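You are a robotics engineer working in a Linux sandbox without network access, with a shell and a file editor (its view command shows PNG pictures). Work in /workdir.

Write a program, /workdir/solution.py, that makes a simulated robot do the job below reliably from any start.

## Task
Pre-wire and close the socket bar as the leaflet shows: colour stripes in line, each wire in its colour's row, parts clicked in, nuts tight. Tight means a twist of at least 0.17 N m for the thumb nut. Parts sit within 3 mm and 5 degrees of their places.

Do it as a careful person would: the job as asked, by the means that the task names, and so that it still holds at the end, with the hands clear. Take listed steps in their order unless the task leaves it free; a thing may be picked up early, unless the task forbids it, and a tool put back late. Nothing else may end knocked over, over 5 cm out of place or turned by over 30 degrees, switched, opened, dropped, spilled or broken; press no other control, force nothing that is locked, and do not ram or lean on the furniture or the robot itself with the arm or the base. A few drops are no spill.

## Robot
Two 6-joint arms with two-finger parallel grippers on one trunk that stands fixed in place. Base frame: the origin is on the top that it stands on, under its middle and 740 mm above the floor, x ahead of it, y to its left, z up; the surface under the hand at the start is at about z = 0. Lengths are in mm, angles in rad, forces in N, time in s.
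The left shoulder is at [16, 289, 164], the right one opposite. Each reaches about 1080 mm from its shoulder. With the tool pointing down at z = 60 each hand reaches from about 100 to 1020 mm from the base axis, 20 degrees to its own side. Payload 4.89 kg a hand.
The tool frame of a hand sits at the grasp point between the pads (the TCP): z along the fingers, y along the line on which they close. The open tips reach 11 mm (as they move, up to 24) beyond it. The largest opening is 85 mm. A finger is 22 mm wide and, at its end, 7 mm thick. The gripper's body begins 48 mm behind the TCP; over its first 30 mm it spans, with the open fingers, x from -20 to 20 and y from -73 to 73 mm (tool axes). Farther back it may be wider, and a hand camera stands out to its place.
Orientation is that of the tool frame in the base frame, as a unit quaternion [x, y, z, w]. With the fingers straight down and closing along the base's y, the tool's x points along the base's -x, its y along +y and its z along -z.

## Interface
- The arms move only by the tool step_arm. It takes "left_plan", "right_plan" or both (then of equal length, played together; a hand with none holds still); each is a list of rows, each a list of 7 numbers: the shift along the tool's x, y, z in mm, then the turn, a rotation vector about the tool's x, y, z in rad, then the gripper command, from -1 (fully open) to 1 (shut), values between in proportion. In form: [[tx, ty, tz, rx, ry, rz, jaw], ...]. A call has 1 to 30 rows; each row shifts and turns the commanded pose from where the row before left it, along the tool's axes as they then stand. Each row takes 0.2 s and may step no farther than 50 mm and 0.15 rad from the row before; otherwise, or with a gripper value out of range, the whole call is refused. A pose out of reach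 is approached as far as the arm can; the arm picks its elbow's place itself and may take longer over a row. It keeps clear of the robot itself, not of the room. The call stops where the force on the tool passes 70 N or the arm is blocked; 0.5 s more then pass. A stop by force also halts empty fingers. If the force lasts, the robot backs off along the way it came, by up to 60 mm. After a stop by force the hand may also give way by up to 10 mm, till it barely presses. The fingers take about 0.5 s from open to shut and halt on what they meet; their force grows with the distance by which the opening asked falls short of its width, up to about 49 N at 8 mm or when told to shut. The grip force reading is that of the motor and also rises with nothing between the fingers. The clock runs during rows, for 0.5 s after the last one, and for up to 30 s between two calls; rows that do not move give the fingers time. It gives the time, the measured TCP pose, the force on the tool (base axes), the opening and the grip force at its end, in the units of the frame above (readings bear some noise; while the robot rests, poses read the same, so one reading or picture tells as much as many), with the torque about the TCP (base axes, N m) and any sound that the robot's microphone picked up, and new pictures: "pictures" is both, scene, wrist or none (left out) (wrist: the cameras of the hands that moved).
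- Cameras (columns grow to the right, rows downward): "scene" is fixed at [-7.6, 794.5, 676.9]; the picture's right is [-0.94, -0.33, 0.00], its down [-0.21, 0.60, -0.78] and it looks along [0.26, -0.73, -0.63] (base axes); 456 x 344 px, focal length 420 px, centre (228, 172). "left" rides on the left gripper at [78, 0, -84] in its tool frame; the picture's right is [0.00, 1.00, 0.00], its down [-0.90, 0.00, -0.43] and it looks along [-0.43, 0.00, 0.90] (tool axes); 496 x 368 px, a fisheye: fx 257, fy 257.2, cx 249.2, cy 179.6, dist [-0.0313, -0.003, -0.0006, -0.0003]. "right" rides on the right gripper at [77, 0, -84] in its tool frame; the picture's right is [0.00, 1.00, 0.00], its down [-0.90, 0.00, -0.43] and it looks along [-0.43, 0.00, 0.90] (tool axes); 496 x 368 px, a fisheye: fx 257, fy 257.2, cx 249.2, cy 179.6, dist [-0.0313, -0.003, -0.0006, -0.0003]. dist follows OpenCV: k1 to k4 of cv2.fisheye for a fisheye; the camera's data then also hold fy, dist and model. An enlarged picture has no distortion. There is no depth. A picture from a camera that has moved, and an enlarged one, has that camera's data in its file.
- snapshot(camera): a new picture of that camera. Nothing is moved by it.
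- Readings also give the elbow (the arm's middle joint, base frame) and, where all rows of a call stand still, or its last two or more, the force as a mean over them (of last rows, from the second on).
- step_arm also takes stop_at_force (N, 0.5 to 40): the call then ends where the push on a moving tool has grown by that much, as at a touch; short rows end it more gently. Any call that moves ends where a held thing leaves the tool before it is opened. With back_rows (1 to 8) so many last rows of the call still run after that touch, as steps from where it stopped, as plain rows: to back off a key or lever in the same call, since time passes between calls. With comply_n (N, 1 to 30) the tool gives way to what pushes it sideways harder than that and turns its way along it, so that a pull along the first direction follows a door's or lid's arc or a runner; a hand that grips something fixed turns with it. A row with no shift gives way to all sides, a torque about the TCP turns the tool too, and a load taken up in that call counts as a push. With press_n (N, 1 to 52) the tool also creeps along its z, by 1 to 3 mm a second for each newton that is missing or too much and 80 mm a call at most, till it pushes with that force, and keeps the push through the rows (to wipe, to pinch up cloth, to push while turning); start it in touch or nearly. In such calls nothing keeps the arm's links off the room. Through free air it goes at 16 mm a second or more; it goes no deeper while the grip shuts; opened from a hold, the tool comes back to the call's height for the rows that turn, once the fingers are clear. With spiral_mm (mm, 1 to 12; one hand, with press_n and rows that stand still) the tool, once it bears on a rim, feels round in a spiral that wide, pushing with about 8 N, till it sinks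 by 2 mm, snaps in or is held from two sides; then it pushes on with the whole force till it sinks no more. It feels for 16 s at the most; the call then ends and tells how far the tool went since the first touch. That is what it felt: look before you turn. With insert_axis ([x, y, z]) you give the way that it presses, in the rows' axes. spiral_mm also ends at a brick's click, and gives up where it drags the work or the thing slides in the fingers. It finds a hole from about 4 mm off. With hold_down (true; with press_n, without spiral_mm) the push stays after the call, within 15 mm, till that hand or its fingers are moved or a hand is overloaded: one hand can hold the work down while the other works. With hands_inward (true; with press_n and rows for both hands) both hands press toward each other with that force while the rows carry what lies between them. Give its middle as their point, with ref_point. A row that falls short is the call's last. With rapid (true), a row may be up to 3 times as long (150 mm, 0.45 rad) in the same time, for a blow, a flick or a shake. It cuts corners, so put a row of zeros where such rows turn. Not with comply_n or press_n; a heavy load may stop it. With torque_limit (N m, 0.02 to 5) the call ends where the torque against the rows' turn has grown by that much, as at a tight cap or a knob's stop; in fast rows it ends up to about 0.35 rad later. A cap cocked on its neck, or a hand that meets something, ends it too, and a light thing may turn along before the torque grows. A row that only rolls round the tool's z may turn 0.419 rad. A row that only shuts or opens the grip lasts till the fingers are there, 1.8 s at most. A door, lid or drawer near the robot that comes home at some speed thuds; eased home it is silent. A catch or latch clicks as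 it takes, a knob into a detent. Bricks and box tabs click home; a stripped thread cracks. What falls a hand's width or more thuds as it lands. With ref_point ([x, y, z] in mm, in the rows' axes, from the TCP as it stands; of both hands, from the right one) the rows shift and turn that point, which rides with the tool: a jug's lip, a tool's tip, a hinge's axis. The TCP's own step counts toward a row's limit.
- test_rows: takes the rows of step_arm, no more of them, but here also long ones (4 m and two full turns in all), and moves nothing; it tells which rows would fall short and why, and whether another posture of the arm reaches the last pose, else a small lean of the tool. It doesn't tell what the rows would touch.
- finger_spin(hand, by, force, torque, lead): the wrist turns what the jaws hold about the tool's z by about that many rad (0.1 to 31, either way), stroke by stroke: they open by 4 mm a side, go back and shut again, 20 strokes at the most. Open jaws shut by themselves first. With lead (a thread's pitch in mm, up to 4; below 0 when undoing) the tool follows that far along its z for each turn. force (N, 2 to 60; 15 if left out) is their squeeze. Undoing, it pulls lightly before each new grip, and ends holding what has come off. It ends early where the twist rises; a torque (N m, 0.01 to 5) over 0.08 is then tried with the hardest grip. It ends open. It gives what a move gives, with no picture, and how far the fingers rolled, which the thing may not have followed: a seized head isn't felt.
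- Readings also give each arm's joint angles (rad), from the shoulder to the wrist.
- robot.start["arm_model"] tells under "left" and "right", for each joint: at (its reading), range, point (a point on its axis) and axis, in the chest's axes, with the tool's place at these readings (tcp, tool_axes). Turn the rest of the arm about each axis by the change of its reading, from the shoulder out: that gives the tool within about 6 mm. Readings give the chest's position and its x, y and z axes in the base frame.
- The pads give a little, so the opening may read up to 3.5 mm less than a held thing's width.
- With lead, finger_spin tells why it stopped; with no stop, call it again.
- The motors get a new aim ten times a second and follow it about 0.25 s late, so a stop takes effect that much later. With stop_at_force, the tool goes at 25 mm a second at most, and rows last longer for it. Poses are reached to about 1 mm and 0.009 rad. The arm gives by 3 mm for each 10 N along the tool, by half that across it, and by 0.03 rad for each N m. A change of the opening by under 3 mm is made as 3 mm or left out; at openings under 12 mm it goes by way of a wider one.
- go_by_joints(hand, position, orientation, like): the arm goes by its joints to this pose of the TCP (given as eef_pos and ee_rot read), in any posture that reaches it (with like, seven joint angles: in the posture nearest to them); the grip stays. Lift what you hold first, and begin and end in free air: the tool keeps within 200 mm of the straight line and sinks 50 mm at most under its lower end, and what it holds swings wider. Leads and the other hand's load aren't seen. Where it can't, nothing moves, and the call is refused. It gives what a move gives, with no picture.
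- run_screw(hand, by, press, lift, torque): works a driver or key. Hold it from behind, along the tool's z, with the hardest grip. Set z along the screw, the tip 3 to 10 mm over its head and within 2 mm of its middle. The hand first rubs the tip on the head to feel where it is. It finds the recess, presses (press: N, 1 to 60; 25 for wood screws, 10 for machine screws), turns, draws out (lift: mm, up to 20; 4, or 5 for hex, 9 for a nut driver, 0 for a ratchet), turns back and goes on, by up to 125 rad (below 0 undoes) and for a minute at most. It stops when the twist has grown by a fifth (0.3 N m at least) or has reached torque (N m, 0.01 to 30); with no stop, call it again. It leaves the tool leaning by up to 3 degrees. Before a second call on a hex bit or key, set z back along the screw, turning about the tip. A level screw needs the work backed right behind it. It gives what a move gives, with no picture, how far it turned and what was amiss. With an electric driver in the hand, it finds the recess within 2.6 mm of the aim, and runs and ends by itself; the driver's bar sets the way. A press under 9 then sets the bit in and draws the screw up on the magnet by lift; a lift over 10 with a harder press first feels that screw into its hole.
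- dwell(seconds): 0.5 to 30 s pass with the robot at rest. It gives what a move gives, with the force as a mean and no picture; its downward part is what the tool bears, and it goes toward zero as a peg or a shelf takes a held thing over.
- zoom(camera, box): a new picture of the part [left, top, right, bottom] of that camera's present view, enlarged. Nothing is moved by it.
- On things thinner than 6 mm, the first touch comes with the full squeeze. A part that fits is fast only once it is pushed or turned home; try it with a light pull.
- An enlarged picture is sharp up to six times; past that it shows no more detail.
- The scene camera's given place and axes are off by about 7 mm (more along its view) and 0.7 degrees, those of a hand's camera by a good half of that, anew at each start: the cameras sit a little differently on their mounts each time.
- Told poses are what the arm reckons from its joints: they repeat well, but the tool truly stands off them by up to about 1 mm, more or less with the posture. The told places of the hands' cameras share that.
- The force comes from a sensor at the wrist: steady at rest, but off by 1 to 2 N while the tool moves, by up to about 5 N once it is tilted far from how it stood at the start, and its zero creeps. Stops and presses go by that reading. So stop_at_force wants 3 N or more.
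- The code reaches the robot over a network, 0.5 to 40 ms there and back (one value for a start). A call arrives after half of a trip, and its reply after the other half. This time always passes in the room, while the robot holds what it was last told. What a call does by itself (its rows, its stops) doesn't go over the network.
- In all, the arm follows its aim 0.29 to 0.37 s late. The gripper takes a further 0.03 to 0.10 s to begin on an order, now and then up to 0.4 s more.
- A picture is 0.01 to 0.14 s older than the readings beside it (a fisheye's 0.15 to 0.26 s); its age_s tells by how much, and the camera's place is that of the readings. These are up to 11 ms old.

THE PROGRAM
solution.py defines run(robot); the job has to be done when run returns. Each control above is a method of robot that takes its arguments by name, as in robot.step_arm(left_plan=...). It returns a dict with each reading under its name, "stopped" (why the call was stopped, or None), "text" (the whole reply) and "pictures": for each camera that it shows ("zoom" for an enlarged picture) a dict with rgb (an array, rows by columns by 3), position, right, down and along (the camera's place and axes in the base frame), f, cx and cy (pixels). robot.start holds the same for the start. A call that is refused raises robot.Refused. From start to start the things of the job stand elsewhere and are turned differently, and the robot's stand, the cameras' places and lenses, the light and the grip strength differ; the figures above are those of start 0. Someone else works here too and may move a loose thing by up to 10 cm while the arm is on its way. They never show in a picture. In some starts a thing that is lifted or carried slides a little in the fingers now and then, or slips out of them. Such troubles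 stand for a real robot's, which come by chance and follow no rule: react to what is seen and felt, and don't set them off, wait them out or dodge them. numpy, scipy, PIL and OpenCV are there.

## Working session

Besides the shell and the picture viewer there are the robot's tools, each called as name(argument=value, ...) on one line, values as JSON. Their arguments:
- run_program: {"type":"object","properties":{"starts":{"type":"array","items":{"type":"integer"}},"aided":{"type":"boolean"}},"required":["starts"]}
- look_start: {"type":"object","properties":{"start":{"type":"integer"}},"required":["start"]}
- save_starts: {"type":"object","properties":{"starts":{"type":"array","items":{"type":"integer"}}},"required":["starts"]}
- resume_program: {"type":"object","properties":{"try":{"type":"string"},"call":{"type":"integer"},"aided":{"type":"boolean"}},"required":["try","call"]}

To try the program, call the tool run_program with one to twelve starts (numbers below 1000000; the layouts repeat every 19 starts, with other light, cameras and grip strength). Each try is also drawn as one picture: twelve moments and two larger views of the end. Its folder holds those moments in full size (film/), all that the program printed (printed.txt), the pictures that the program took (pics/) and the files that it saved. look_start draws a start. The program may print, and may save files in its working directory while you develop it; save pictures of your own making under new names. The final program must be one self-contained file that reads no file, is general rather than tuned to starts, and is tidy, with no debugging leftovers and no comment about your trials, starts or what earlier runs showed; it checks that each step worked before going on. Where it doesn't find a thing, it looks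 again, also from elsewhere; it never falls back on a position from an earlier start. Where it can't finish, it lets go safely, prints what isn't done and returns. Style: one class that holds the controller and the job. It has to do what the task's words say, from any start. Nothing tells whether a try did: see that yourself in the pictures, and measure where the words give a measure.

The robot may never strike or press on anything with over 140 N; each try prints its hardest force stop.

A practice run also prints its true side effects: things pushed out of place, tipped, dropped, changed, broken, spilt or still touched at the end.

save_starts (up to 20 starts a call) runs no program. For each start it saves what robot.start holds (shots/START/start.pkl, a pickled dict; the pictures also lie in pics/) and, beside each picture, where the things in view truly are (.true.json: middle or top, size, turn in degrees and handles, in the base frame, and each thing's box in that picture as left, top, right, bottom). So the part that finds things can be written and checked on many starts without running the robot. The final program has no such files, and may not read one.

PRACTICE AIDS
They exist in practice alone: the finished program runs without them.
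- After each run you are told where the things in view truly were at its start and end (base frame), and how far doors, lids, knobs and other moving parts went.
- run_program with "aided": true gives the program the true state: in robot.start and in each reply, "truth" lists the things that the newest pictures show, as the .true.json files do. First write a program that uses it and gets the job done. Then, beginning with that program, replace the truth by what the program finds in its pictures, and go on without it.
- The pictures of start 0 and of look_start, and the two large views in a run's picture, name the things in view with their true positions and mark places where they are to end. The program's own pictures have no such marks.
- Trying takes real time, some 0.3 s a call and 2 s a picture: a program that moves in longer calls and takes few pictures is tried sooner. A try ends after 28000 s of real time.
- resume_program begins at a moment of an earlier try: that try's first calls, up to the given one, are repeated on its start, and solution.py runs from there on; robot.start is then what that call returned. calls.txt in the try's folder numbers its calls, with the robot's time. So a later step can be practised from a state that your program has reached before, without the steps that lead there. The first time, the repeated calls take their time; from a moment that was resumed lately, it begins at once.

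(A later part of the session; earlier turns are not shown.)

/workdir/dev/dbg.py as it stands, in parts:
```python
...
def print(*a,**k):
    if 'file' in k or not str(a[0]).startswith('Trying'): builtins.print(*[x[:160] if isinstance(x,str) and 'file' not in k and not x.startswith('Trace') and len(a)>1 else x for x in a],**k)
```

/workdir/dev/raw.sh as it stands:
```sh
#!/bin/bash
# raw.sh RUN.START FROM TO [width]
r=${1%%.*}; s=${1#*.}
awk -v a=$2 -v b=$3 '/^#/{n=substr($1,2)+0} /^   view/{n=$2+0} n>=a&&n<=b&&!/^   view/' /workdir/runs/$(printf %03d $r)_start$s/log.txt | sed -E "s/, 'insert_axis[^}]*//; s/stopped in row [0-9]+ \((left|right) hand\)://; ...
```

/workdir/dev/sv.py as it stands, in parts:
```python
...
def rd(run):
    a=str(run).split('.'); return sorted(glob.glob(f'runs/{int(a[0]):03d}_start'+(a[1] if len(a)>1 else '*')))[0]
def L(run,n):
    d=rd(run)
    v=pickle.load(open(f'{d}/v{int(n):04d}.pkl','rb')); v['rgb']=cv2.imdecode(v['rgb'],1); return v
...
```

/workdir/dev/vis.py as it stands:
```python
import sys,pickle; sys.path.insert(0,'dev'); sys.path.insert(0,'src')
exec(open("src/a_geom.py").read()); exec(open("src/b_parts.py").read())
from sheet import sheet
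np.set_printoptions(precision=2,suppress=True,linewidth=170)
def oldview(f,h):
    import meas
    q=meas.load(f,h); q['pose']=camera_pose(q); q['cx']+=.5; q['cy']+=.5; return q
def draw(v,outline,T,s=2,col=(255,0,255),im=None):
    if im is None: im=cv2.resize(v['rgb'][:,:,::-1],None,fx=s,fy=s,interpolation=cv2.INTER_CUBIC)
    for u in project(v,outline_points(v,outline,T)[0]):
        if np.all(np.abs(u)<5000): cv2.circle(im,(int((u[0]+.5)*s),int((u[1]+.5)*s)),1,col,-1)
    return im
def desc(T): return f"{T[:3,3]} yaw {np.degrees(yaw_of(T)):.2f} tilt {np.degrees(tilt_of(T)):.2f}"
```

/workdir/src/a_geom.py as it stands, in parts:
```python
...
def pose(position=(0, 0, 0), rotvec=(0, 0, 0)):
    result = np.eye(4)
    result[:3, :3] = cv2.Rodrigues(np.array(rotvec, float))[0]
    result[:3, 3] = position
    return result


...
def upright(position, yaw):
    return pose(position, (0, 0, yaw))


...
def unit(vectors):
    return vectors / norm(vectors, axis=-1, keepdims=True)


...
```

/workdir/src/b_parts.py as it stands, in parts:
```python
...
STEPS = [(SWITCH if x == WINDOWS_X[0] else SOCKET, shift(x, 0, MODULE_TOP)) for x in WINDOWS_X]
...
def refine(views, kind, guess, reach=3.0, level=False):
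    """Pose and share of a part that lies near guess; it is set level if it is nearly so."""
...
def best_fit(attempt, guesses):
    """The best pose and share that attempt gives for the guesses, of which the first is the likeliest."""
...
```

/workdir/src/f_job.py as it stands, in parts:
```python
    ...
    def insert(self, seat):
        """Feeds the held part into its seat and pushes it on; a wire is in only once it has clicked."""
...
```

```bash
cd /workdir && dev/raw.sh 44.6 385 462 128 | grep -v "^ wire" | sed -E "s/\{'press_n': 20, 'spiral_mm': 3\}/SPIRAL/"; python3 dev/sv.py 44.6 6 .5 388-392 405-432 440-452
```

```text
#387 l [275.3, -233.2, 161.2] y-119.5 t0.3 F[0.1, 0.2, 0.1] o35.4 g0.1 
 inspect green tail [ 280.66 -231.61 8.81] r[-1.88 5.37] yaw 89.59 1.0 d 0.69
 plan green tail left last True cost 0.45 w 3.3 lean 0.1 0.0 roll 0 [ 0. 0. 68.82] [84. 0. 4.9] r[0. 0.] yaw 45.00
#391 l [278.2, -225.3, 132.1] y-45.2 t5.5 F[0.2, -0.1, 0.3] o13.9 g0.1 
 locate green tail [ 280.14 -232.06 8.76] r[-1.23 5.93] yaw 89.57 0.32 d 0.69 misfit 0.5
#394 l [218.5, -83.4, 213.4] y-47.4 t19.9 F[0.4, 0.3, 0.2] o13.9 g0.1 
#397 l [342.2, -82.0, 214.0] y-132.3 t19.9 F[0.0, -0.6, 0.1] o13.9 g0.1 
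 RETRY the green tail is not where it was
#399 l [342.2, -82.0, 214.0] y-132.3 t19.9 F[0.1, -0.5, 0.2] o25.2 g0.0 
#400 l [342.2, -82.0, 214.1] y-132.3 t19.9 F[0.0, -0.4, 0.0] o25.2 g0.1 
 plan green tail left last True cost 0.4 w 3.3 lean 0.09 0.0 roll 0 [ 0. 0. 68.82] [84. 0. 4.9] r[0. 0.] yaw 45.00
#404 l [274.9, -232.3, 161.8] y-119.3 t0.3 F[-0.1, 0.3, 0.5] o25.2 g0.1 
 inspect green tail [ 280.65 -231.93 8.36] r[-1.87 5.45] yaw 89.87 0.99 d 0.31
 plan green tail left last True cost 0.46 w 3.3 lean 0.1 0.0 roll 0 [ 0. 0. 68.82] [84. 0. 4.9] r[0. 0.] yaw 45.00
#408 l [279.0, -225.6, 131.3] y-45.1 t5.6 F[-0.1, 0.3, 0.5] o13.9 g0.0 
 locate green tail [ 280.04 -232.47 8.33] r[-1.06 6.18] yaw 89.85 0.36 d 0.81 misfit 0.43
#410 l [278.4, -225.3, 106.9] y-45.1 t5.6 F[0.3, 0.0, 0.0] o13.9 g0.0 
#411 l [278.3, -225.2, 76.3] y-45.1 t5.6 F[0.3, 0.3, 0.6] o13.9 g0.1 sf10 
#412 l [278.2, -225.5, 76.4] y-45.1 t5.8 F[-0.4, -1.4, 1.0] o3.7 g41.9 
#413 l [277.9, -223.5, 131.4] y-45.1 t5.6 F[-0.1, 0.0, 0.2] o3.7 g42.1 
#414 l [300.7, 204.9, 130.4] y0.1 t0.3 F[-0.3, -0.4, 0.2] o3.7 g42.0 
 bar [-0.18 -0.35 -0. ] r[0. 0.] yaw -0.02 0.98
 held [-0.06 0.25 -1.22] r[ 0.04 -0.07] yaw -0.00 1.0
#417 l [301.2, 204.4, 106.9] y0.1 t0.3 F[0.2, 0.0, 0.8] o3.7 g41.4 
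 entry [0.31 0.26]
#418 l [301.6, 204.7, 102.4] y0.1 t0.3 F[-0.4, -0.1, 1.0] o3.7 g42.0 sf11 FSTOP
 lowered 9.88 off [0.71 0.56]
#419 l [303.3, 205.1, 93.9] y-0.6 t0.7 F[-4.6, -3.3, 7.3] o3.7 g41.5 SPIRAL went [2.5, 0.8, -0.8]
 spiral [2.09 0.68 1.38] False
#420 l [304.6, 205.3, 92.2] y-0.1 t0.4 F[-3.8, -2.1, 18.1] o3.7 g41.8 
#421 l [304.7, 205.3, 92.2] y-0.1 t0.4 F[-6.3, -1.7, 23.7] o3.7 g42.0 
#422 l [304.7, 205.7, 92.3] y-0.1 t0.4 F[-0.5, -2.8, 1.1] o3.7 g42.0 
#423 l [301.7, 206.1, 127.8] y-0.1 t0.2 F[-0.5, -0.1, -0.1] o3.7 g41.7 
#424 l [301.8, 206.1, 127.7] y-0.1 t0.2 F[-0.4, -0.1, 0.0] o3.7 g42.5 
 bar [0.45 0.37 0. ] r[0. 0.] yaw -0.04 0.88
 held [0.15 0.09 2.51] r[0.03 0.21] yaw 0.00 0.83
#427 l [300.9, 205.5, 108.9] y0.2 t0.3 F[-0.1, -0.3, 0.7] o3.7 g41.6 
 entry [0.11 0.71]
#428 l [302.2, 204.5, 100.5] y0.2 t0.3 F[-0.5, -0.2, 0.6] o3.7 g41.6 sf11 FSTOP
 lowered 5.29 off [ 1.41 -0.29]
#429 l [301.6, 202.9, 92.9] y-1.4 t1.6 F[-4.1, 2.3, 10.2] o3.7 g41.4 SPIRAL went [-0.1, -1.6, -0.6]
 spiral [ 0.73 -2.16 -2.31] False
#430 l [301.6, 202.7, 92.9] y0.2 t1.6 F[-4.0, 3.0, 10.4] o3.7 g41.5 
#431 l [301.6, 202.9, 92.0] y0.2 t1.6 F[-6.4, 4.3, 16.0] o3.7 g41.7 heard: snap
#432 l [301.8, 202.3, 92.5] y0.2 t2.9 F[-0.5, 1.2, -1.1] o3.7 g41.8 
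#433 l [301.9, 202.1, 93.3] y0.2 t2.9 F[-0.1, -0.1, 0.1] o12.9 g0.0 
#434 l [301.3, 200.7, 147.8] y0.2 t2.9 F[-0.2, -0.1, 0.3] o12.9 g0.0 
 released -2.64 clicked True
 SAVED at call 434
 ===== 14 red tail
 plan red tail left last True cost 0.98 w 3.3 lean 0.09 0.0 roll 0 [ 3.54 3.54 68.82] [84. 15. 4.9] r[0. 0.] yaw 45.00
#438 l [230.3, -233.8, 150.8] y-119.5 t1.5 F[0.1, -0.4, 0.5] o12.9 g0.1 
 inspect red tail [ 235.64 -232.03 8.28] r[-1.94 5.8 ] yaw 89.85 0.96 d 0.43
 plan red tail left last True cost 1.06 w 3.3 lean 0.11 0.0 roll 0 [ 3.54 3.54 68.82] [84. 15. 4.9] r[0. 0.] yaw 45.00
#442 l [229.8, -222.1, 128.9] y-45.3 t5.1 F[-0.1, 0.1, 0.5] o12.9 g0.0 
 locate red tail [ 235.39 -232.24 8.27] r[-1.3 6.37] yaw 89.83 0.32 d 0.32 misfit 0.41
#444 l [229.4, -220.7, 104.9] y-45.3 t5.1 F[-0.1, -0.3, 0.9] o12.9 g0.0 
#445 l [230.4, -221.6, 76.3] y-45.3 t5.1 F[-0.1, -0.2, 0.6] o12.9 g0.1 sf10 
#446 l [230.0, -222.1, 76.3] y-45.4 t5.3 F[-1.5, -1.9, 0.8] o3.7 g41.7 
#447 l [228.6, -221.6, 131.7] y-45.4 t5.1 F[0.3, 0.0, 0.0] o3.7 g42.1 
#448 l [281.6, 202.9, 140.1] y-0.2 t1.4 F[0.2, 0.0, 0.9] o3.7 g42.0 
 bar [-0.52 0.02 0. ] r[0. 0.] yaw -0.04 0.87
#450 l [281.5, 202.9, 132.2] y-0.2 t1.4 F[0.2, -0.4, 0.8] o3.7 g41.8 
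 held [-0.09 -0.18 -2.69] r[ 0.06 -0.14] yaw 0.02 1.0
#452 l [280.8, 203.1, 107.2] y-0.2 t1.4 F[-0.3, -0.2, 0.9] o3.7 g42.0 
 entry [-0.43 0.25]
#453 l [281.6, 203.0, 102.7] y-0.2 t1.4 F[0.0, -0.2, 0.7] o3.7 g41.7 sf11 FSTOP
 lowered 10.82 off [0.5 0.15]
#454 l [283.9, 203.8, 94.4] y-1.2 t1.3 F[-4.8, -2.9, 10.6] o3.7 g42.0 SPIRAL went [2.5, 0.8, -0.9]
 spiral [ 2.32 -0.51 2.52] False
#455 l [284.6, 203.5, 93.7] y-0.1 t1.3 F[-4.6, -1.7, 22.3] o3.7 g42.4 
#456 l [284.8, 203.6, 93.4] y-0.1 t1.2 F[-5.5, -2.1, 27.9] o3.7 g41.7 
#457 l [284.5, 203.6, 94.1] y-0.1 t1.9 F[-1.1, -4.1, 0.9] o3.7 g42.2 
#458 l [281.6, 204.9, 127.7] y-0.1 t1.3 F[-0.5, -0.5, 0.2] o3.7 g42.1 
#459 l [281.5, 204.7, 127.5] y-0.1 t1.3 F[-0.3, -0.4, 0.1] o3.7 g41.8 
 bar [ 0.43 0.22 -0. ] r[0. 0.] yaw -0.05 0.91
 held [0.15 0.2 5.74] r[0.02 0.23] yaw -0.02 1.0
#462 l [281.6, 203.6, 112.0] y-0.1 t1.7 F[-0.3, -0.5, 1.4] o3.7 g42.0 
 entry [0.61 0.79]
```

View /workdir/dev/a.png

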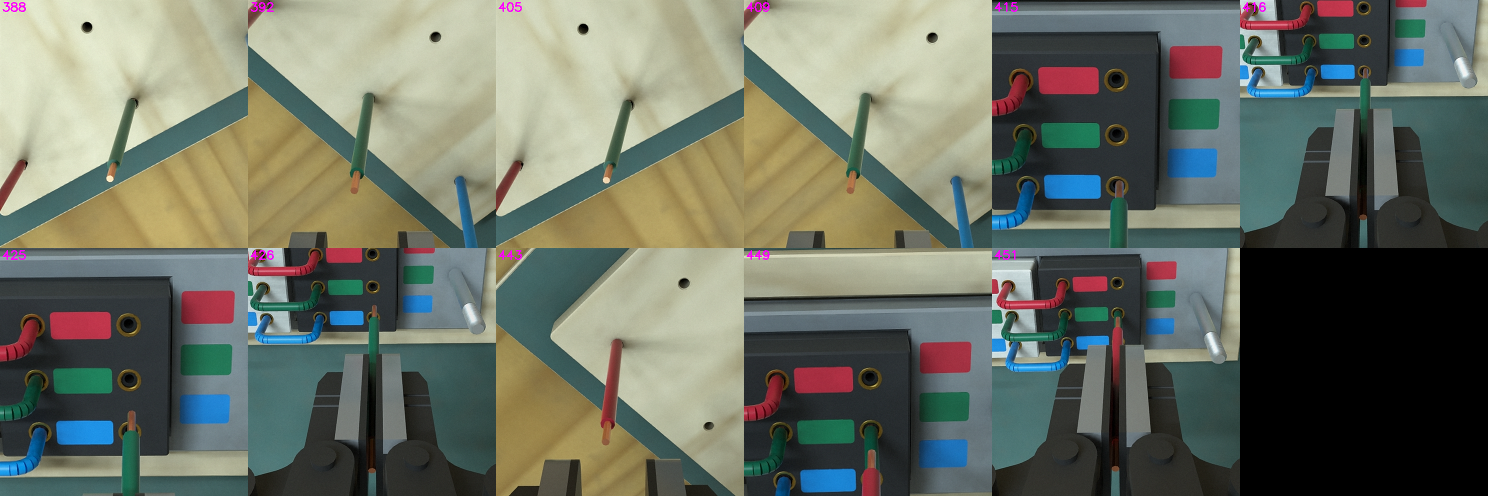

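```bash
cd /workdir && cat >> dev/job.py <<'EOF'
def parse(l):
    m=re.search(r'\[([^\]]*?)\] r\[(.*?)\] yaw (\S+)',l)
    return upright(np.array(m[1].split(),float),np.radians(float(m[3])))@pose(rotvec=(*np.radians(np.array(m[2].split(),float)),0))
def events(r,*words):
    """(step, last view, word, line)"""
    n=step=0
    for l in open(rd(r)+'/log.txt'):
        m=re.match(r'\s+view (\d+)',l)
        if m: n=int(m[1])
        if '=====' in l: step=int(l.split()[1])
        w=l.split()[0] if l.strip() else ''
        if w in words: yield step,n,w,l
def runs_of(*ns): return [f'{n}.{s}' for n in ns for s in sorted(int(f.split('start')[1]) for f in glob.glob(f'runs/{n:03d}_*'))]
EOF
cat > dev/y.py <<'EOF'
import sys; sys.path.insert(0,'dev')
from job import *
for r in runs_of(42,44):
    o=[];seen=set()
    for step,n,w,l in events(r,'inspect','locate'):
        if 'tail' not in l or step in seen: continue
        if w=='inspect': v0=L(r,n); T=parse(l); continue
        seen.add(step); v=L(r,n); k=STEPS[step][0]
        G=[T]+[T@pose(rotvec=(.04*np.cos(a),.04*np.sin(a),0)) for a in np.arange(6)*np.pi/3]
        F,sh=best_fit(lambda g:refine([v,v0],k,g,2.0),G); O=parse(l)
        o.append(f"{np.degrees(F[:2,2]).round(1)} {sh:.2f} d{np.degrees(norm(F[:2,2]-O[:2,2])):.1f}")
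    if o: print(r,*o)
EOF
python3 dev/y.py
```

```text
42.0 [-4.2  3.2] 1.00 d0.0 [-3.9  3.3] 1.00 d0.1 [-4.3  3.3] 1.00 d0.0
42.3 [-4.3  3. ] 0.98 d0.0 [-4.4  3.6] 1.00 d0.1
42.8 [-4.3  3.2] 0.98 d0.0 [-4.2  3.1] 1.00 d0.2 [-4.3  3.2] 0.99 d0.0
42.15 [-4.4  3.1] 0.95 d4.7 [-4.   3.3] 0.99 d0.1 [-4.4  3.1] 1.00 d0.0
44.2 [-5.5  2.5] 0.99 d0.0 [-4.3  4.2] 1.00 d0.0 [-5.5  3.1] 0.99 d0.0
44.4 [-4.2  3.6] 0.96 d0.0 [-4.2  3.4] 0.99 d0.0 [-4.4  3.4] 1.00 d0.0
44.6 [-4.2  3. ] 0.98 d4.2 [-4.5  3.5] 0.99 d4.3
44.9 [-5.1  3.5] 0.98 d0.0 [-4.9  3.4] 0.98 d4.3 [-5.1  3.6] 1.00 d0.0
44.10 [-6.   3.3] 0.99 d4.2 [-5.8  3.3] 0.98 d0.0 [-6.1  3.3] 0.98 d0.0
44.12 [-4.3  3.2] 0.98 d4.8 [-4.1  3.2] 0.99 d0.0 [-4.3  3.4] 1.00 d0.0
44.14 [-4.1  3.3] 0.98 d0.0 [-4.5  3.2] 0.99 d0.0 [-4.7  3.4] 0.99 d0.0
44.16 [-4.2  3.4] 0.97 d3.9 [-4.1  3.6] 1.00 d0.0 [-4.9  3.7] 0.98 d0.0
44.17 [-4.1  3.1] 0.95 d0.0 [-4.   3.1] 1.00 d4.3 [-4.3  3.1] 1.00 d0.0
44.18 [-4.  3.] 1.00 d0.0 [-3.5  3.2] 1.00 d0.0 [-4.1  3.3] 0.98 d0.0
```

```bash
cd /workdir && dev/raw.sh 44.9 503 519 125;  dev/raw.sh 44.16 531 547 125; for r in 042_start0 042_start8 042_start15 044_start{2,4,9,10,12,14,16,17,18}; do echo -n "$r: "; awk '/===== 16/{f=1} /===== 18/{f=0} f&&/check|guide|   bar/' runs/$r/log.txt | sed -E 's/ +/ /g; s/r\[0. 0.\] //' | tr '\n' ' ' | cut -c1-220; echo; done
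```

```text
#504 l [260.2, 104.7, 143.9] y-0.0 t0.3 F[0.4, -0.4, 0.5] o18.9 g40.7 
 bar [-0.74 -1.14 -0.98] r[0. 0.] yaw -0.01 0.98
 guide [0.85 1.01 0. ] r[0. 0.] yaw -0.00 1.0
#506 l [300.8, 155.2, 143.0] y-0.0 t0.3 F[0.1, -1.0, 0.4] o18.9 g41.1 
 held [ 0.14 0.05 -0.78] r[ 0.01 -0.16] yaw 0.12 0.96
#508 l [300.6, 155.1, 134.6] y-0.0 t0.3 F[-0.1, -1.0, 0.9] o18.9 g40.9 
 entry [0.01 0.23]
#509 l [300.8, 155.1, 91.7] y-0.0 t0.2 F[-0.7, 0.0, 9.6] o18.9 g40.6 sf11 
 lowered 1.84 off [0.28 0.23]
#510 l [301.2, 154.9, 91.5] y-0.1 t0.3 F[-3.6, 1.8, 25.4] o18.9 g40.8 
#511 l [301.2, 154.9, 91.3] y-0.1 t0.2 F[-6.0, 2.8, 34.2] o18.9 g40.5 
#512 l [301.9, 154.6, 89.4] y-0.1 t0.3 F[-7.2, 4.2, 40.5] o18.9 g41.1 heard: pop
#513 l [301.8, 154.6, 89.8] y-0.1 t0.6 F[-1.0, 0.2, 4.5] o18.9 g40.7 
#514 l [301.6, 154.7, 88.4] y-0.1 t0.5 F[0.0, 0.0, 0.8] o26.9 g0.1 
#515 l [301.6, 154.7, 143.6] y-0.1 t0.5 F[0.1, 0.3, 0.0] o26.9 g0.0 
 released -0.06 clicked False
#516 l [300.2, 154.7, 139.5] y-90.2 t0.6 F[0.6, -0.3, 0.6] o38.9 g0.0 
#517 l [299.7, 154.7, 106.6] y-90.2 t0.6 F[0.3, 0.0, 0.9] o38.9 g0.0 
#518 l [300.5, 154.9, 94.7] y-90.3 t0.4 F[-3.8, 2.3, 21.8] o36.1 g4.3 heard: snap
 pressed 0.4 True
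#519 l [300.2, 154.8, 125.2] y-90.3 t0.4 F[-0.4, -0.1, -0.1] o38.9 g0.0 the held thing left the tool
 SAVED at call 519
 ===== 18 thumb nut
 plan thumb nut left last True cost 1.08 w 24.8 lean 0.0 0.0 roll 0 [-0. -0. 16.16] [-122. 0. 56.] r[0. 0.] yaw 180.00
#531 l [251.5, 8.3, 145.1] y-4.5 t0.8 F[0.0, -0.8, -0.2] o18.8 g49.9 
 bar [ 0.8 -0.76 -0.46] r[0. 0.] yaw -0.03 0.98
 guide [0.17 0.68 0. ] r[0. 0.] yaw -0.00 1.0
#533 l [302.1, 52.6, 142.9] y-4.5 t0.8 F[-0.1, -0.7, -0.4] o18.8 g49.5 
 held [-0.22 0.23 0.01] r[-0.01 -0.04] yaw 0.19 0.93
#535 l [302.0, 53.2, 135.4] y-4.0 t0.8 F[-0.4, -0.5, -0.2] o18.8 g50.0 
 entry [ 0.46 -0.9 ]
#536 l [302.0, 53.1, 93.2] y-4.0 t0.8 F[-0.6, 0.2, 0.9] o18.8 g49.8 sf11 FSTOP heard: pop, pop, pop
 lowered 2.64 off [ 0.46 -1. ]
#537 l [301.7, 53.2, 92.6] y-3.7 t0.7 F[-6.2, 6.7, 24.6] o18.8 g49.5 
#538 l [302.1, 53.1, 92.0] y-3.7 t0.8 F[-6.0, 5.2, 30.7] o18.8 g49.6 
#539 l [302.2, 53.1, 89.9] y-3.6 t0.9 F[-3.9, 7.1, 34.4] o19.2 g50.1 
#540 l [301.7, 53.0, 90.8] y-7.5 t1.6 F[-0.2, -0.9, 3.2] o19.2 g50.0 
#541 l [301.7, 53.1, 89.8] y-7.5 t1.6 F[0.2, -0.9, 0.3] o27.6 g0.0 
#542 l [301.6, 53.0, 145.1] y-7.5 t1.6 F[0.3, -1.2, -0.5] o27.6 g0.0 
 released 0.23 clicked False
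#543 l [300.5, 54.7, 139.9] y-94.3 t1.1 F[0.3, -1.1, 0.5] o38.9 g0.1 
#544 l [300.4, 54.3, 106.0] y-94.3 t1.1 F[0.6, -0.8, -0.1] o38.9 g0.1 
#545 l [301.6, 54.0, 95.2] y-94.5 t1.0 F[-0.9, 5.2, 23.8] o39.6 g3.1 
#546 l [301.8, 53.8, 94.7] y-94.5 t0.8 F[-3.7, 5.7, 34.6] o37.2 g8.0 heard: snap
 pressed 0.25 True
#547 l [300.3, 54.7, 126.0] y-94.5 t0.7 F[0.3, -0.5, -0.1] o38.4 g0.1 the held thing left the tool
 SAVED at call 547
 ===== 18 thumb nut
 plan thumb nut left last True cost 1.07 w 24.8 lean 0.0 0.0 roll 0 [-0. -0. 16.16] [-122. 0. 56.] r[0. 0.] yaw 135.00
042_start0:  bar [ 0.03 -0.72 -0.41] yaw 0.09 0.86  check [-0.42 0.51 -0.03] yaw 0.07 0.97  bar [ 0.03 0.22 -0.95] yaw -0.00 1.0  guide [-0.07 -0.16 0. ] yaw 0.00 1.0 

042_start8:  bar [ 0.11 -0.72 0.1 ] yaw 0.01 0.88  bar [ 0.16 0.02 -0.05] yaw 0.00 0.89  check [ 0.55 0.32 -0.07] yaw -0.17 0.96  bar [ 1.05 -0.65 -0.68] yaw -0.02 0.99  guide [-0.84 0.89 0. ] yaw 0.00 1.0 

042_start15:  bar [ 0.33 -0.58 -1.2 ] yaw 0.00 0.91  check [ 1.46 -0.38 -0.23] yaw 0.05 0.95  bar [ 1.81 -0.99 -0.12] yaw 0.01 0.99  guide [-0.84 1.31 0. ] yaw -0.00 1.0 

044_start2:  bar [ 0.01 -0.57 -0.42] yaw -0.02 0.9  check [-0.48 0.17 0.56] yaw 0.26 0.9  bar [-1.01 0.43 -1.04] yaw 0.05 0.96  guide [ 0.81 -0.2 0. ] yaw -0.00 1.0 

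044_start4:  bar [ 0.16 -0.97 0.04] yaw 0.00 0.88  check [-0.06 0.17 -0.27] yaw -0.48 0.92  bar [ 0.24 -0.45 -0.11] yaw -0.06 0.97  guide [-0.22 0.51 0. ] yaw -0.00 0.92 

044_start9:  bar [-0.11 -0.95 0.02] yaw -0.07 0.88  check [-1.02 -0.76 0.14] yaw -0.19 0.9  bar [-0.74 -1.14 -0.98] yaw -0.01 0.98  guide [0.85 1.01 0. ] yaw -0.00 1.0 

044_start10:  bar [ 0.23 0.35 -0.58] yaw -0.10 0.9  check [-1.65 0.08 1.14] yaw -0.47 0.87  bar [-1.8 -1.29 0.56] yaw -0.06 0.92  guide [-0.56 0.61 0. ] yaw -0.00 1.0 

044_start12:  bar [-0.51 -0.65 -0.15] yaw 0.06 0.9  check [-0.53 1.71 2.52] yaw 0.07 0.81  bar [-0.3 1.05 -0.79] yaw 0.01 0.95  guide [ 0.41 -0.72 0. ] yaw 0.00 1.0 

044_start14:  bar [-0.42 0.11 -0.11] yaw -0.00 0.8  check [0.51 0.14 1.21] yaw -0.07 0.72  bar [ 0.34 -0.79 -0.31] yaw -0.02 0.97  guide [-0.14 0.61 0. ] yaw -0.00 1.0 

044_start16:  bar [-0.33 -0.15 -0.19] yaw 0.00 0.87  bar [-0.04 0.32 0.17] yaw -0.08 0.87  check [0.75 0.34 0.02] yaw -0.22 0.95  bar [ 0.8 -0.76 -0.46] yaw -0.03 0.98  guide [0.17 0.68 0. ] yaw -0.00 1.0 

044_start17:  bar [ 0.12 -0.43 0.57] yaw -0.10 0.9  check [-0.22 -1.29 -0.01] yaw -0.14 0.9  bar [ 0.04 -1.48 -0.84] yaw -0.01 0.97  guide [0.34 1.05 0. ] yaw 0.00 1.0 

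044_start18:  bar [-0.38 -0.62 -0.8 ] yaw -0.01 0.72  check [0.52 0.75 3.02] yaw -0.16 0.57  bar [ 3.5 1.53 -0.45] yaw 0.00 0.94  guide [-1.03 -0.99 0. ] yaw -0.00 1.0 
```

```bash
cd /workdir
cat > dev/y.py <<'EOF'
import sys; sys.path.insert(0,'dev')
from job import *
from collections import defaultdict
B={'l':np.array([60,420.]),'r':np.array([60,-420.])}; D=defaultdict(list)
for r in runs_of(42,44):
    prev=None; arm=False
    for l in open(rd(r)+'/log.txt'):
        if '=====' in l: k=l.split()[3]
        m=re.match(r'#\d+ \S+ step (\w) \[(.*?)\] y\S+ t(\S+) F\[(.*?)\]',l)
        if not m: continue
        p=np.array(eval(m[2])); F=np.array(eval(m[4]))
        if F[2]>14 and 'press_n' not in l and prev is not None and abs(prev[1][2])<12 and norm(p[:2]-prev[0][:2])<4:
            u=unit(p[:2]-B[m[1]]); t=np.array([-u[1],u[0]]); d=p-prev[0]
            D[m[1],k,int(norm(p[:2]-B[m[1]])//100)].append([F[2],F[:2]@u/F[2],F[:2]@t/F[2],d[:2]@u,d[:2]@t])
        prev=(p,F)
for k in sorted(D): a=np.array(D[k]); print(k,len(a),np.median(a,0),a.std(0)[1:])
EOF
python3 dev/y.py; dev/raw.sh 44.18 494 505 125; dev/raw.sh 44.12 484 493 125
```

```text
('l', 'bush', 3) 9 [21.5  -0.14 -0.06  0.27  0.3 ] [0.03 0.04 0.35 0.23]
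('l', 'bush', 4) 6 [21.35 -0.21 -0.06  0.25  0.2 ] [0.06 0.06 0.35 0.5 ]
('l', 'link', 3) 8 [19.2  -0.26 -0.06 -0.08 -0.06] [0.09 0.04 0.28 0.2 ]
('l', 'link', 4) 35 [16.8  -0.25 -0.06 -0.05 -0.04] [0.1  0.05 0.21 0.25]
('l', 'link', 5) 16 [15.35 -0.3  -0.06 -0.24  0.02] [0.06 0.08 0.26 0.23]
('l', 'link', 6) 2 [17.1  -0.2  -0.15  0.14 -0.44] [0.11 0.08 0.07 0.09]
('l', 'module', 3) 1 [25.4  -0.26 -0.1   0.02 -0.28] [0. 0. 0. 0.]
('l', 'module', 4) 7 [26.8  -0.31 -0.08  0.2   0.12] [0.04 0.03 0.22 0.12]
('l', 'tail', 3) 19 [17.4  -0.21 -0.09  0.19  0.15] [0.12 0.1  0.34 0.32]
('l', 'tail', 4) 9 [16.6  -0.25 -0.04  0.12  0.07] [0.06 0.14 0.21 0.15]
('r', 'bush', 6) 3 [19.3  -0.22  0.01  0.45 -0.02] [0.09 0.05 0.13 0.02]
('r', 'link', 4) 3 [16.6  -0.23 -0.02 -0.23  0.13] [0.07 0.08 0.18 0.13]
('r', 'link', 5) 21 [16.1  -0.29  0.05  0.01  0.  ] [0.06 0.08 0.25 0.23]
('r', 'module', 3) 6 [18.25 -0.27  0.08  0.15 -0.14] [0.03 0.02 0.13 0.13]
('r', 'module', 4) 22 [17.8  -0.28  0.06  0.13 -0.03] [0.07 0.04 0.12 0.16]
('r', 'module', 5) 18 [24.05 -0.29  0.05  0.11  0.  ] [0.05 0.04 0.22 0.32]
('r', 'module', 6) 6 [23.4  -0.31  0.07  0.07 -0.09] [0.04 0.06 0.11 0.06]
('r', 'tail', 6) 2 [16.65 -0.22  0.06  0.28  0.12] [0.01 0.01 0.13 0.05]
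 bar [-0.38 -0.62 -0.8 ] r[0. 0.] yaw -0.01 0.72
#495 l [298.2, -10.7, 151.8] y-90.0 t0.5 F[-0.6, 0.6, -0.6] o58.0 g42.5 
 held [ 0.55 -0.05 -0.13] r[-0.01 -0.26] yaw 0.07 0.91
#497 l [298.0, -10.3, 146.8] y-90.0 t0.5 F[-1.5, 0.3, -0.9] o58.0 g42.4 
 entry [-0.58 0.51]
#498 l [298.7, -10.3, 68.6] y-90.0 t0.5 F[-0.9, 0.8, -0.9] o58.0 g43.1 sf11 FSTOP
 lowered 12.04 off [0.12 0.51]
 held [-0.09 0.15 -0.32] r[ 0. -0.14] yaw -0.04 0.95
#500 l [297.7, -6.5, 55.8] y-89.8 t0.6 F[-1.0, 0.1, 2.5] o58.0 g41.8 SPIRAL SANK went [-1.4, 3.9, -0.2]
 spiral [-0.94 4.3 -0.82] False
#501 l [297.5, -6.5, 55.8] y-89.9 t0.6 F[-1.5, 0.2, 4.6] o58.0 g42.5 
#502 l [297.4, -6.5, 55.8] y-89.9 t0.6 F[-1.0, 0.3, 0.5] o66.1 g0.1 
#503 l [297.4, -6.5, 111.0] y-89.9 t0.6 F[0.3, 0.0, -0.3] o66.1 g0.1 
 released -0.65 clicked False
 check [0.52 0.75 3.02] r[0. 0.] yaw -0.16 0.57
 SAVED at call 504
 ===== 17 cable bush
 plan cable bush left last True cost 1.38 w 19 lean 0.0 0.0 roll 0 [-0. -0. 18.9] [84. 0. 51.6] r[0. 0.] yaw 180.00
 bar [-0.51 -0.65 -0.15] r[0. 0.] yaw 0.06 0.9
#485 l [299.7, 40.6, 152.1] y-90.3 t0.3 F[0.7, -0.1, 0.2] o58.0 g36.2 
 held [-0.12 0.22 -0.11] r[ 0.01 -0.06] yaw -0.09 0.91
#487 l [299.7, 40.6, 146.6] y-90.3 t0.3 F[0.6, 0.1, 0.5] o58.0 g35.7 
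 entry [ 0.14 -0.21]
#488 l [299.2, 40.5, 57.1] y-90.4 t0.1 F[0.7, 0.6, 0.6] o58.0 g36.4 sf11 
 lowered 0.32 off [-0.39 -0.3 ]
#489 l [298.7, 40.1, 57.7] y-90.3 t0.3 F[2.2, 1.0, 0.3] o58.0 g36.0 
#490 l [298.7, 40.1, 57.7] y-90.3 t0.3 F[1.0, 0.6, 1.2] o66.4 g0.2 
#491 l [298.6, 40.3, 112.2] y-90.3 t0.3 F[0.5, 0.2, 0.8] o66.4 g0.1 
 released 0.87 clicked False
 check [-0.53 1.71 2.52] r[0. 0.] yaw 0.07 0.81
 SAVED at call 492
 ===== 17 cable bush
 plan cable bush left last True cost 1.31 w 19 lean 0.0 0.0 roll 0 [-0. -0. 18.9] [84. 0. 51.6] r[0. 0.] yaw 180.00
```

```bash
cd /workdir && grep -E "=====|   bar|   cal" runs/044_start18/log.txt | sed -E 's/ +/ /g; s/r\[0. 0.\] //; s/=====//' | tr '\n' ' ' | fold -w 200; echo; dev/raw.sh 44.2 119 160 130 | grep -v test; python3 dev/sv.py 44.2 6 .5 119-152
```

```text
 cal left 7 [-6.06 5.09 9.66 -0.11 -0.09 0.32] 0.12 [298.64 -30.35 20.68] yaw 89.88  cal right 7 [ -1.4 2.41 -14.74 0.38 -0.35 0.11] 0.09 [299.95 -30.59 21.26] yaw 90.03   0 switch module  bar [ 0. -0
. 0.] yaw -0.00 0.0   1 socket module  bar [ 0. -0. 0.] yaw -0.00 0.0   2 socket module  bar [ 0. -0. 0.] yaw -0.00 0.0   3 socket module  bar [-0.47 0.55 0.23] yaw -0.00 0.91   4 green link  bar [ 1.
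23 0.83 -0.01] yaw -0.02 1.0   5 red link  bar [-0.17 0.21 -0.01] yaw -0.05 1.0   6 blue link  bar [ 0.25 -0.06 -0.01] yaw 0.05 1.0   7 green link  bar [-0.67 0.44 -0.01] yaw -0.05 0.98   8 green link
  bar [ 0.2 -0.2 -0.01] yaw 0.04 1.0   9 red link  bar [-0.66 0.2 -0.01] yaw -0.02 1.0   10 red link  bar [ 0.56 -0.15 -0.01] yaw 0.08 0.92   11 blue link  bar [-0.71 -0.18 -0.01] yaw -0.04 1.0   12 b
lue link  bar [ 0.4 0.32 -0.01] yaw -0.02 0.89   13 green tail  bar [-0.52 0.15 -0.01] yaw -0.00 0.86   14 red tail  bar [-0.09 -0.28 -0. ] yaw -0.07 0.87   15 blue tail  bar [ 0.01 0.1 -0.01] yaw -0.
02 0.82   16 back cover  bar [-0.38 -0.62 -0.8 ] yaw -0.01 0.72   17 cable bush  bar [ 3.5 1.53 -0.45] yaw 0.00 0.94   18 thumb nut  bar [-0.65 -1.3 0.92] yaw -0.00 0.94   19 thumb nut  bar [-0.56 -0.
33 0.18] yaw 0.01 0.91 
#119 r [187.7, 413.4, 99.8] y-168.1 t10.9 F[1.2, 0.7, -0.6] o56.8 g0.1 
 locate socket module [183.91 413.14 32.3 ] r[14.91 -3.83] yaw -166.63 1.0 d 0.09 misfit 0.27
#121 r [187.3, 413.4, 75.1] y-168.1 t10.9 F[0.7, -0.1, 0.4] o56.8 g0.0 
#122 r [187.7, 413.2, 44.4] y-168.1 t10.9 F[0.3, 1.0, 0.5] o56.8 g0.0 sf10 
#123 r [187.8, 413.2, 44.6] y-168.1 t10.9 F[0.6, 0.4, 0.0] o46.8 g44.6 
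#124 r [187.5, 412.7, 99.5] y-168.1 t10.9 F[1.1, 0.4, -0.6] o46.1 g41.8 
#125 r [200.8, 0.5, 92.8] y90.2 t7.4 F[0.5, -0.3, 0.3] o46.1 g41.7 
#127 r [300.6, 0.6, 93.5] y90.2 t7.4 F[0.0, -1.0, 0.2] o46.1 g42.2 
 bar [ 0. -0. -0.] r[0. 0.] yaw 0.00 0.0
#129 r [249.7, 40.5, 92.7] y90.2 t7.4 F[0.3, -0.3, 0.6] o46.1 g41.8 
 held [-0.33 -0.26 -0.98] r[0. 0.02] yaw 0.02 0.42
#131 r [250.3, 40.4, 64.2] y90.4 t7.4 F[0.2, -2.9, 7.3] o46.1 g41.8 
 entry [ 0.49 -0.11]
#132 r [250.1, 40.1, 62.0] y90.6 t7.5 F[-0.1, -0.4, 1.0] o45.6 g40.6 sf11 FSTOP
 lowered 13.85 off [ 0.32 -0.37]
 held [ 0.14 -0.38 -7.76] r[ 0. -0.03] yaw -0.03 0.62
#134 r [250.5, 38.0, 59.4] y91.5 t7.6 F[2.6, 1.3, 7.0] o45.2 g39.2 {'press_n': 20, 'spiral_mm': 3} went [0.3, -2.2, -2.5]
 spiral [ 0.97 -2.88 19.01] False
#135 r [247.6, 40.4, 84.6] y90.9 t7.1 F[0.8, -0.3, -0.6] o45.2 g39.7 
#136 r [199.2, -0.5, 84.8] y90.9 t7.1 F[0.3, 0.2, 0.0] o45.2 g39.8 
#138 r [299.2, 1.7, 85.2] y91.1 t7.3 F[0.2, 0.0, 0.3] o0.0 g35.9 the held thing left the tool
 RETRY the socket module slipped out of the fingers
#139 r [299.2, 1.7, 85.2] y91.1 t7.3 F[-0.1, -0.1, 0.7] o10.8 g0.0 
#140 r [299.3, 1.6, 129.9] y91.1 t7.3 F[0.0, -0.3, -0.6] o10.8 g0.1 
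#142 r [336.9, 40.3, 241.1] y44.7 t17.2 F[0.7, 1.3, -1.2] o10.8 g0.0 
 strays [299.17 -14.63 20.04]
#145 r [291.6, 15.7, 146.0] y-77.5 t14.3 F[1.0, 0.3, 0.3] o10.8 g0.1 
#148 r [277.2, -36.4, 146.9] y43.2 t14.1 F[0.2, 0.1, 0.2] o10.8 g0.1 
#151 r [328.8, -22.6, 146.0] y163.4 t14.2 F[0.2, 0.3, -0.1] o10.8 g0.0 
 examine socket module [299.37 -14.21 40.45] r[25.37 -0.13] yaw 90.33 misfit 0.09 share 0.92 from [299.17 -14.63 20.04]
 plan socket module right last True cost 4.27 w 45 lean 0.32 0.0 roll 0.12 [-0. 0. 12.62] [24. 0. 14.4] r[0. 0.] yaw 0.00
#155 r [303.1, -14.3, 107.2] y90.2 t18.4 F[0.6, 0.3, 0.2] o56.4 g0.1 
 locate socket module [299.44 -14.18 40.49] r[25.31 -0.22] yaw 90.33 1.0 d 0.09 misfit 0.04
#157 r [302.5, -14.4, 82.4] y90.2 t18.4 F[1.0, 0.9, -0.1] o56.4 g0.0 
#158 r [303.5, -14.0, 52.9] y90.2 t18.4 F[0.9, 0.4, 0.0] o56.4 g0.1 sf10 
#159 r [303.6, -14.0, 53.1] y90.2 t18.4 F[0.5, 0.3, 0.2] o45.6 g44.6 
#160 r [303.4, -14.2, 108.0] y90.2 t18.4 F[1.3, 0.4, -1.1] o45.6 g44.8 
```

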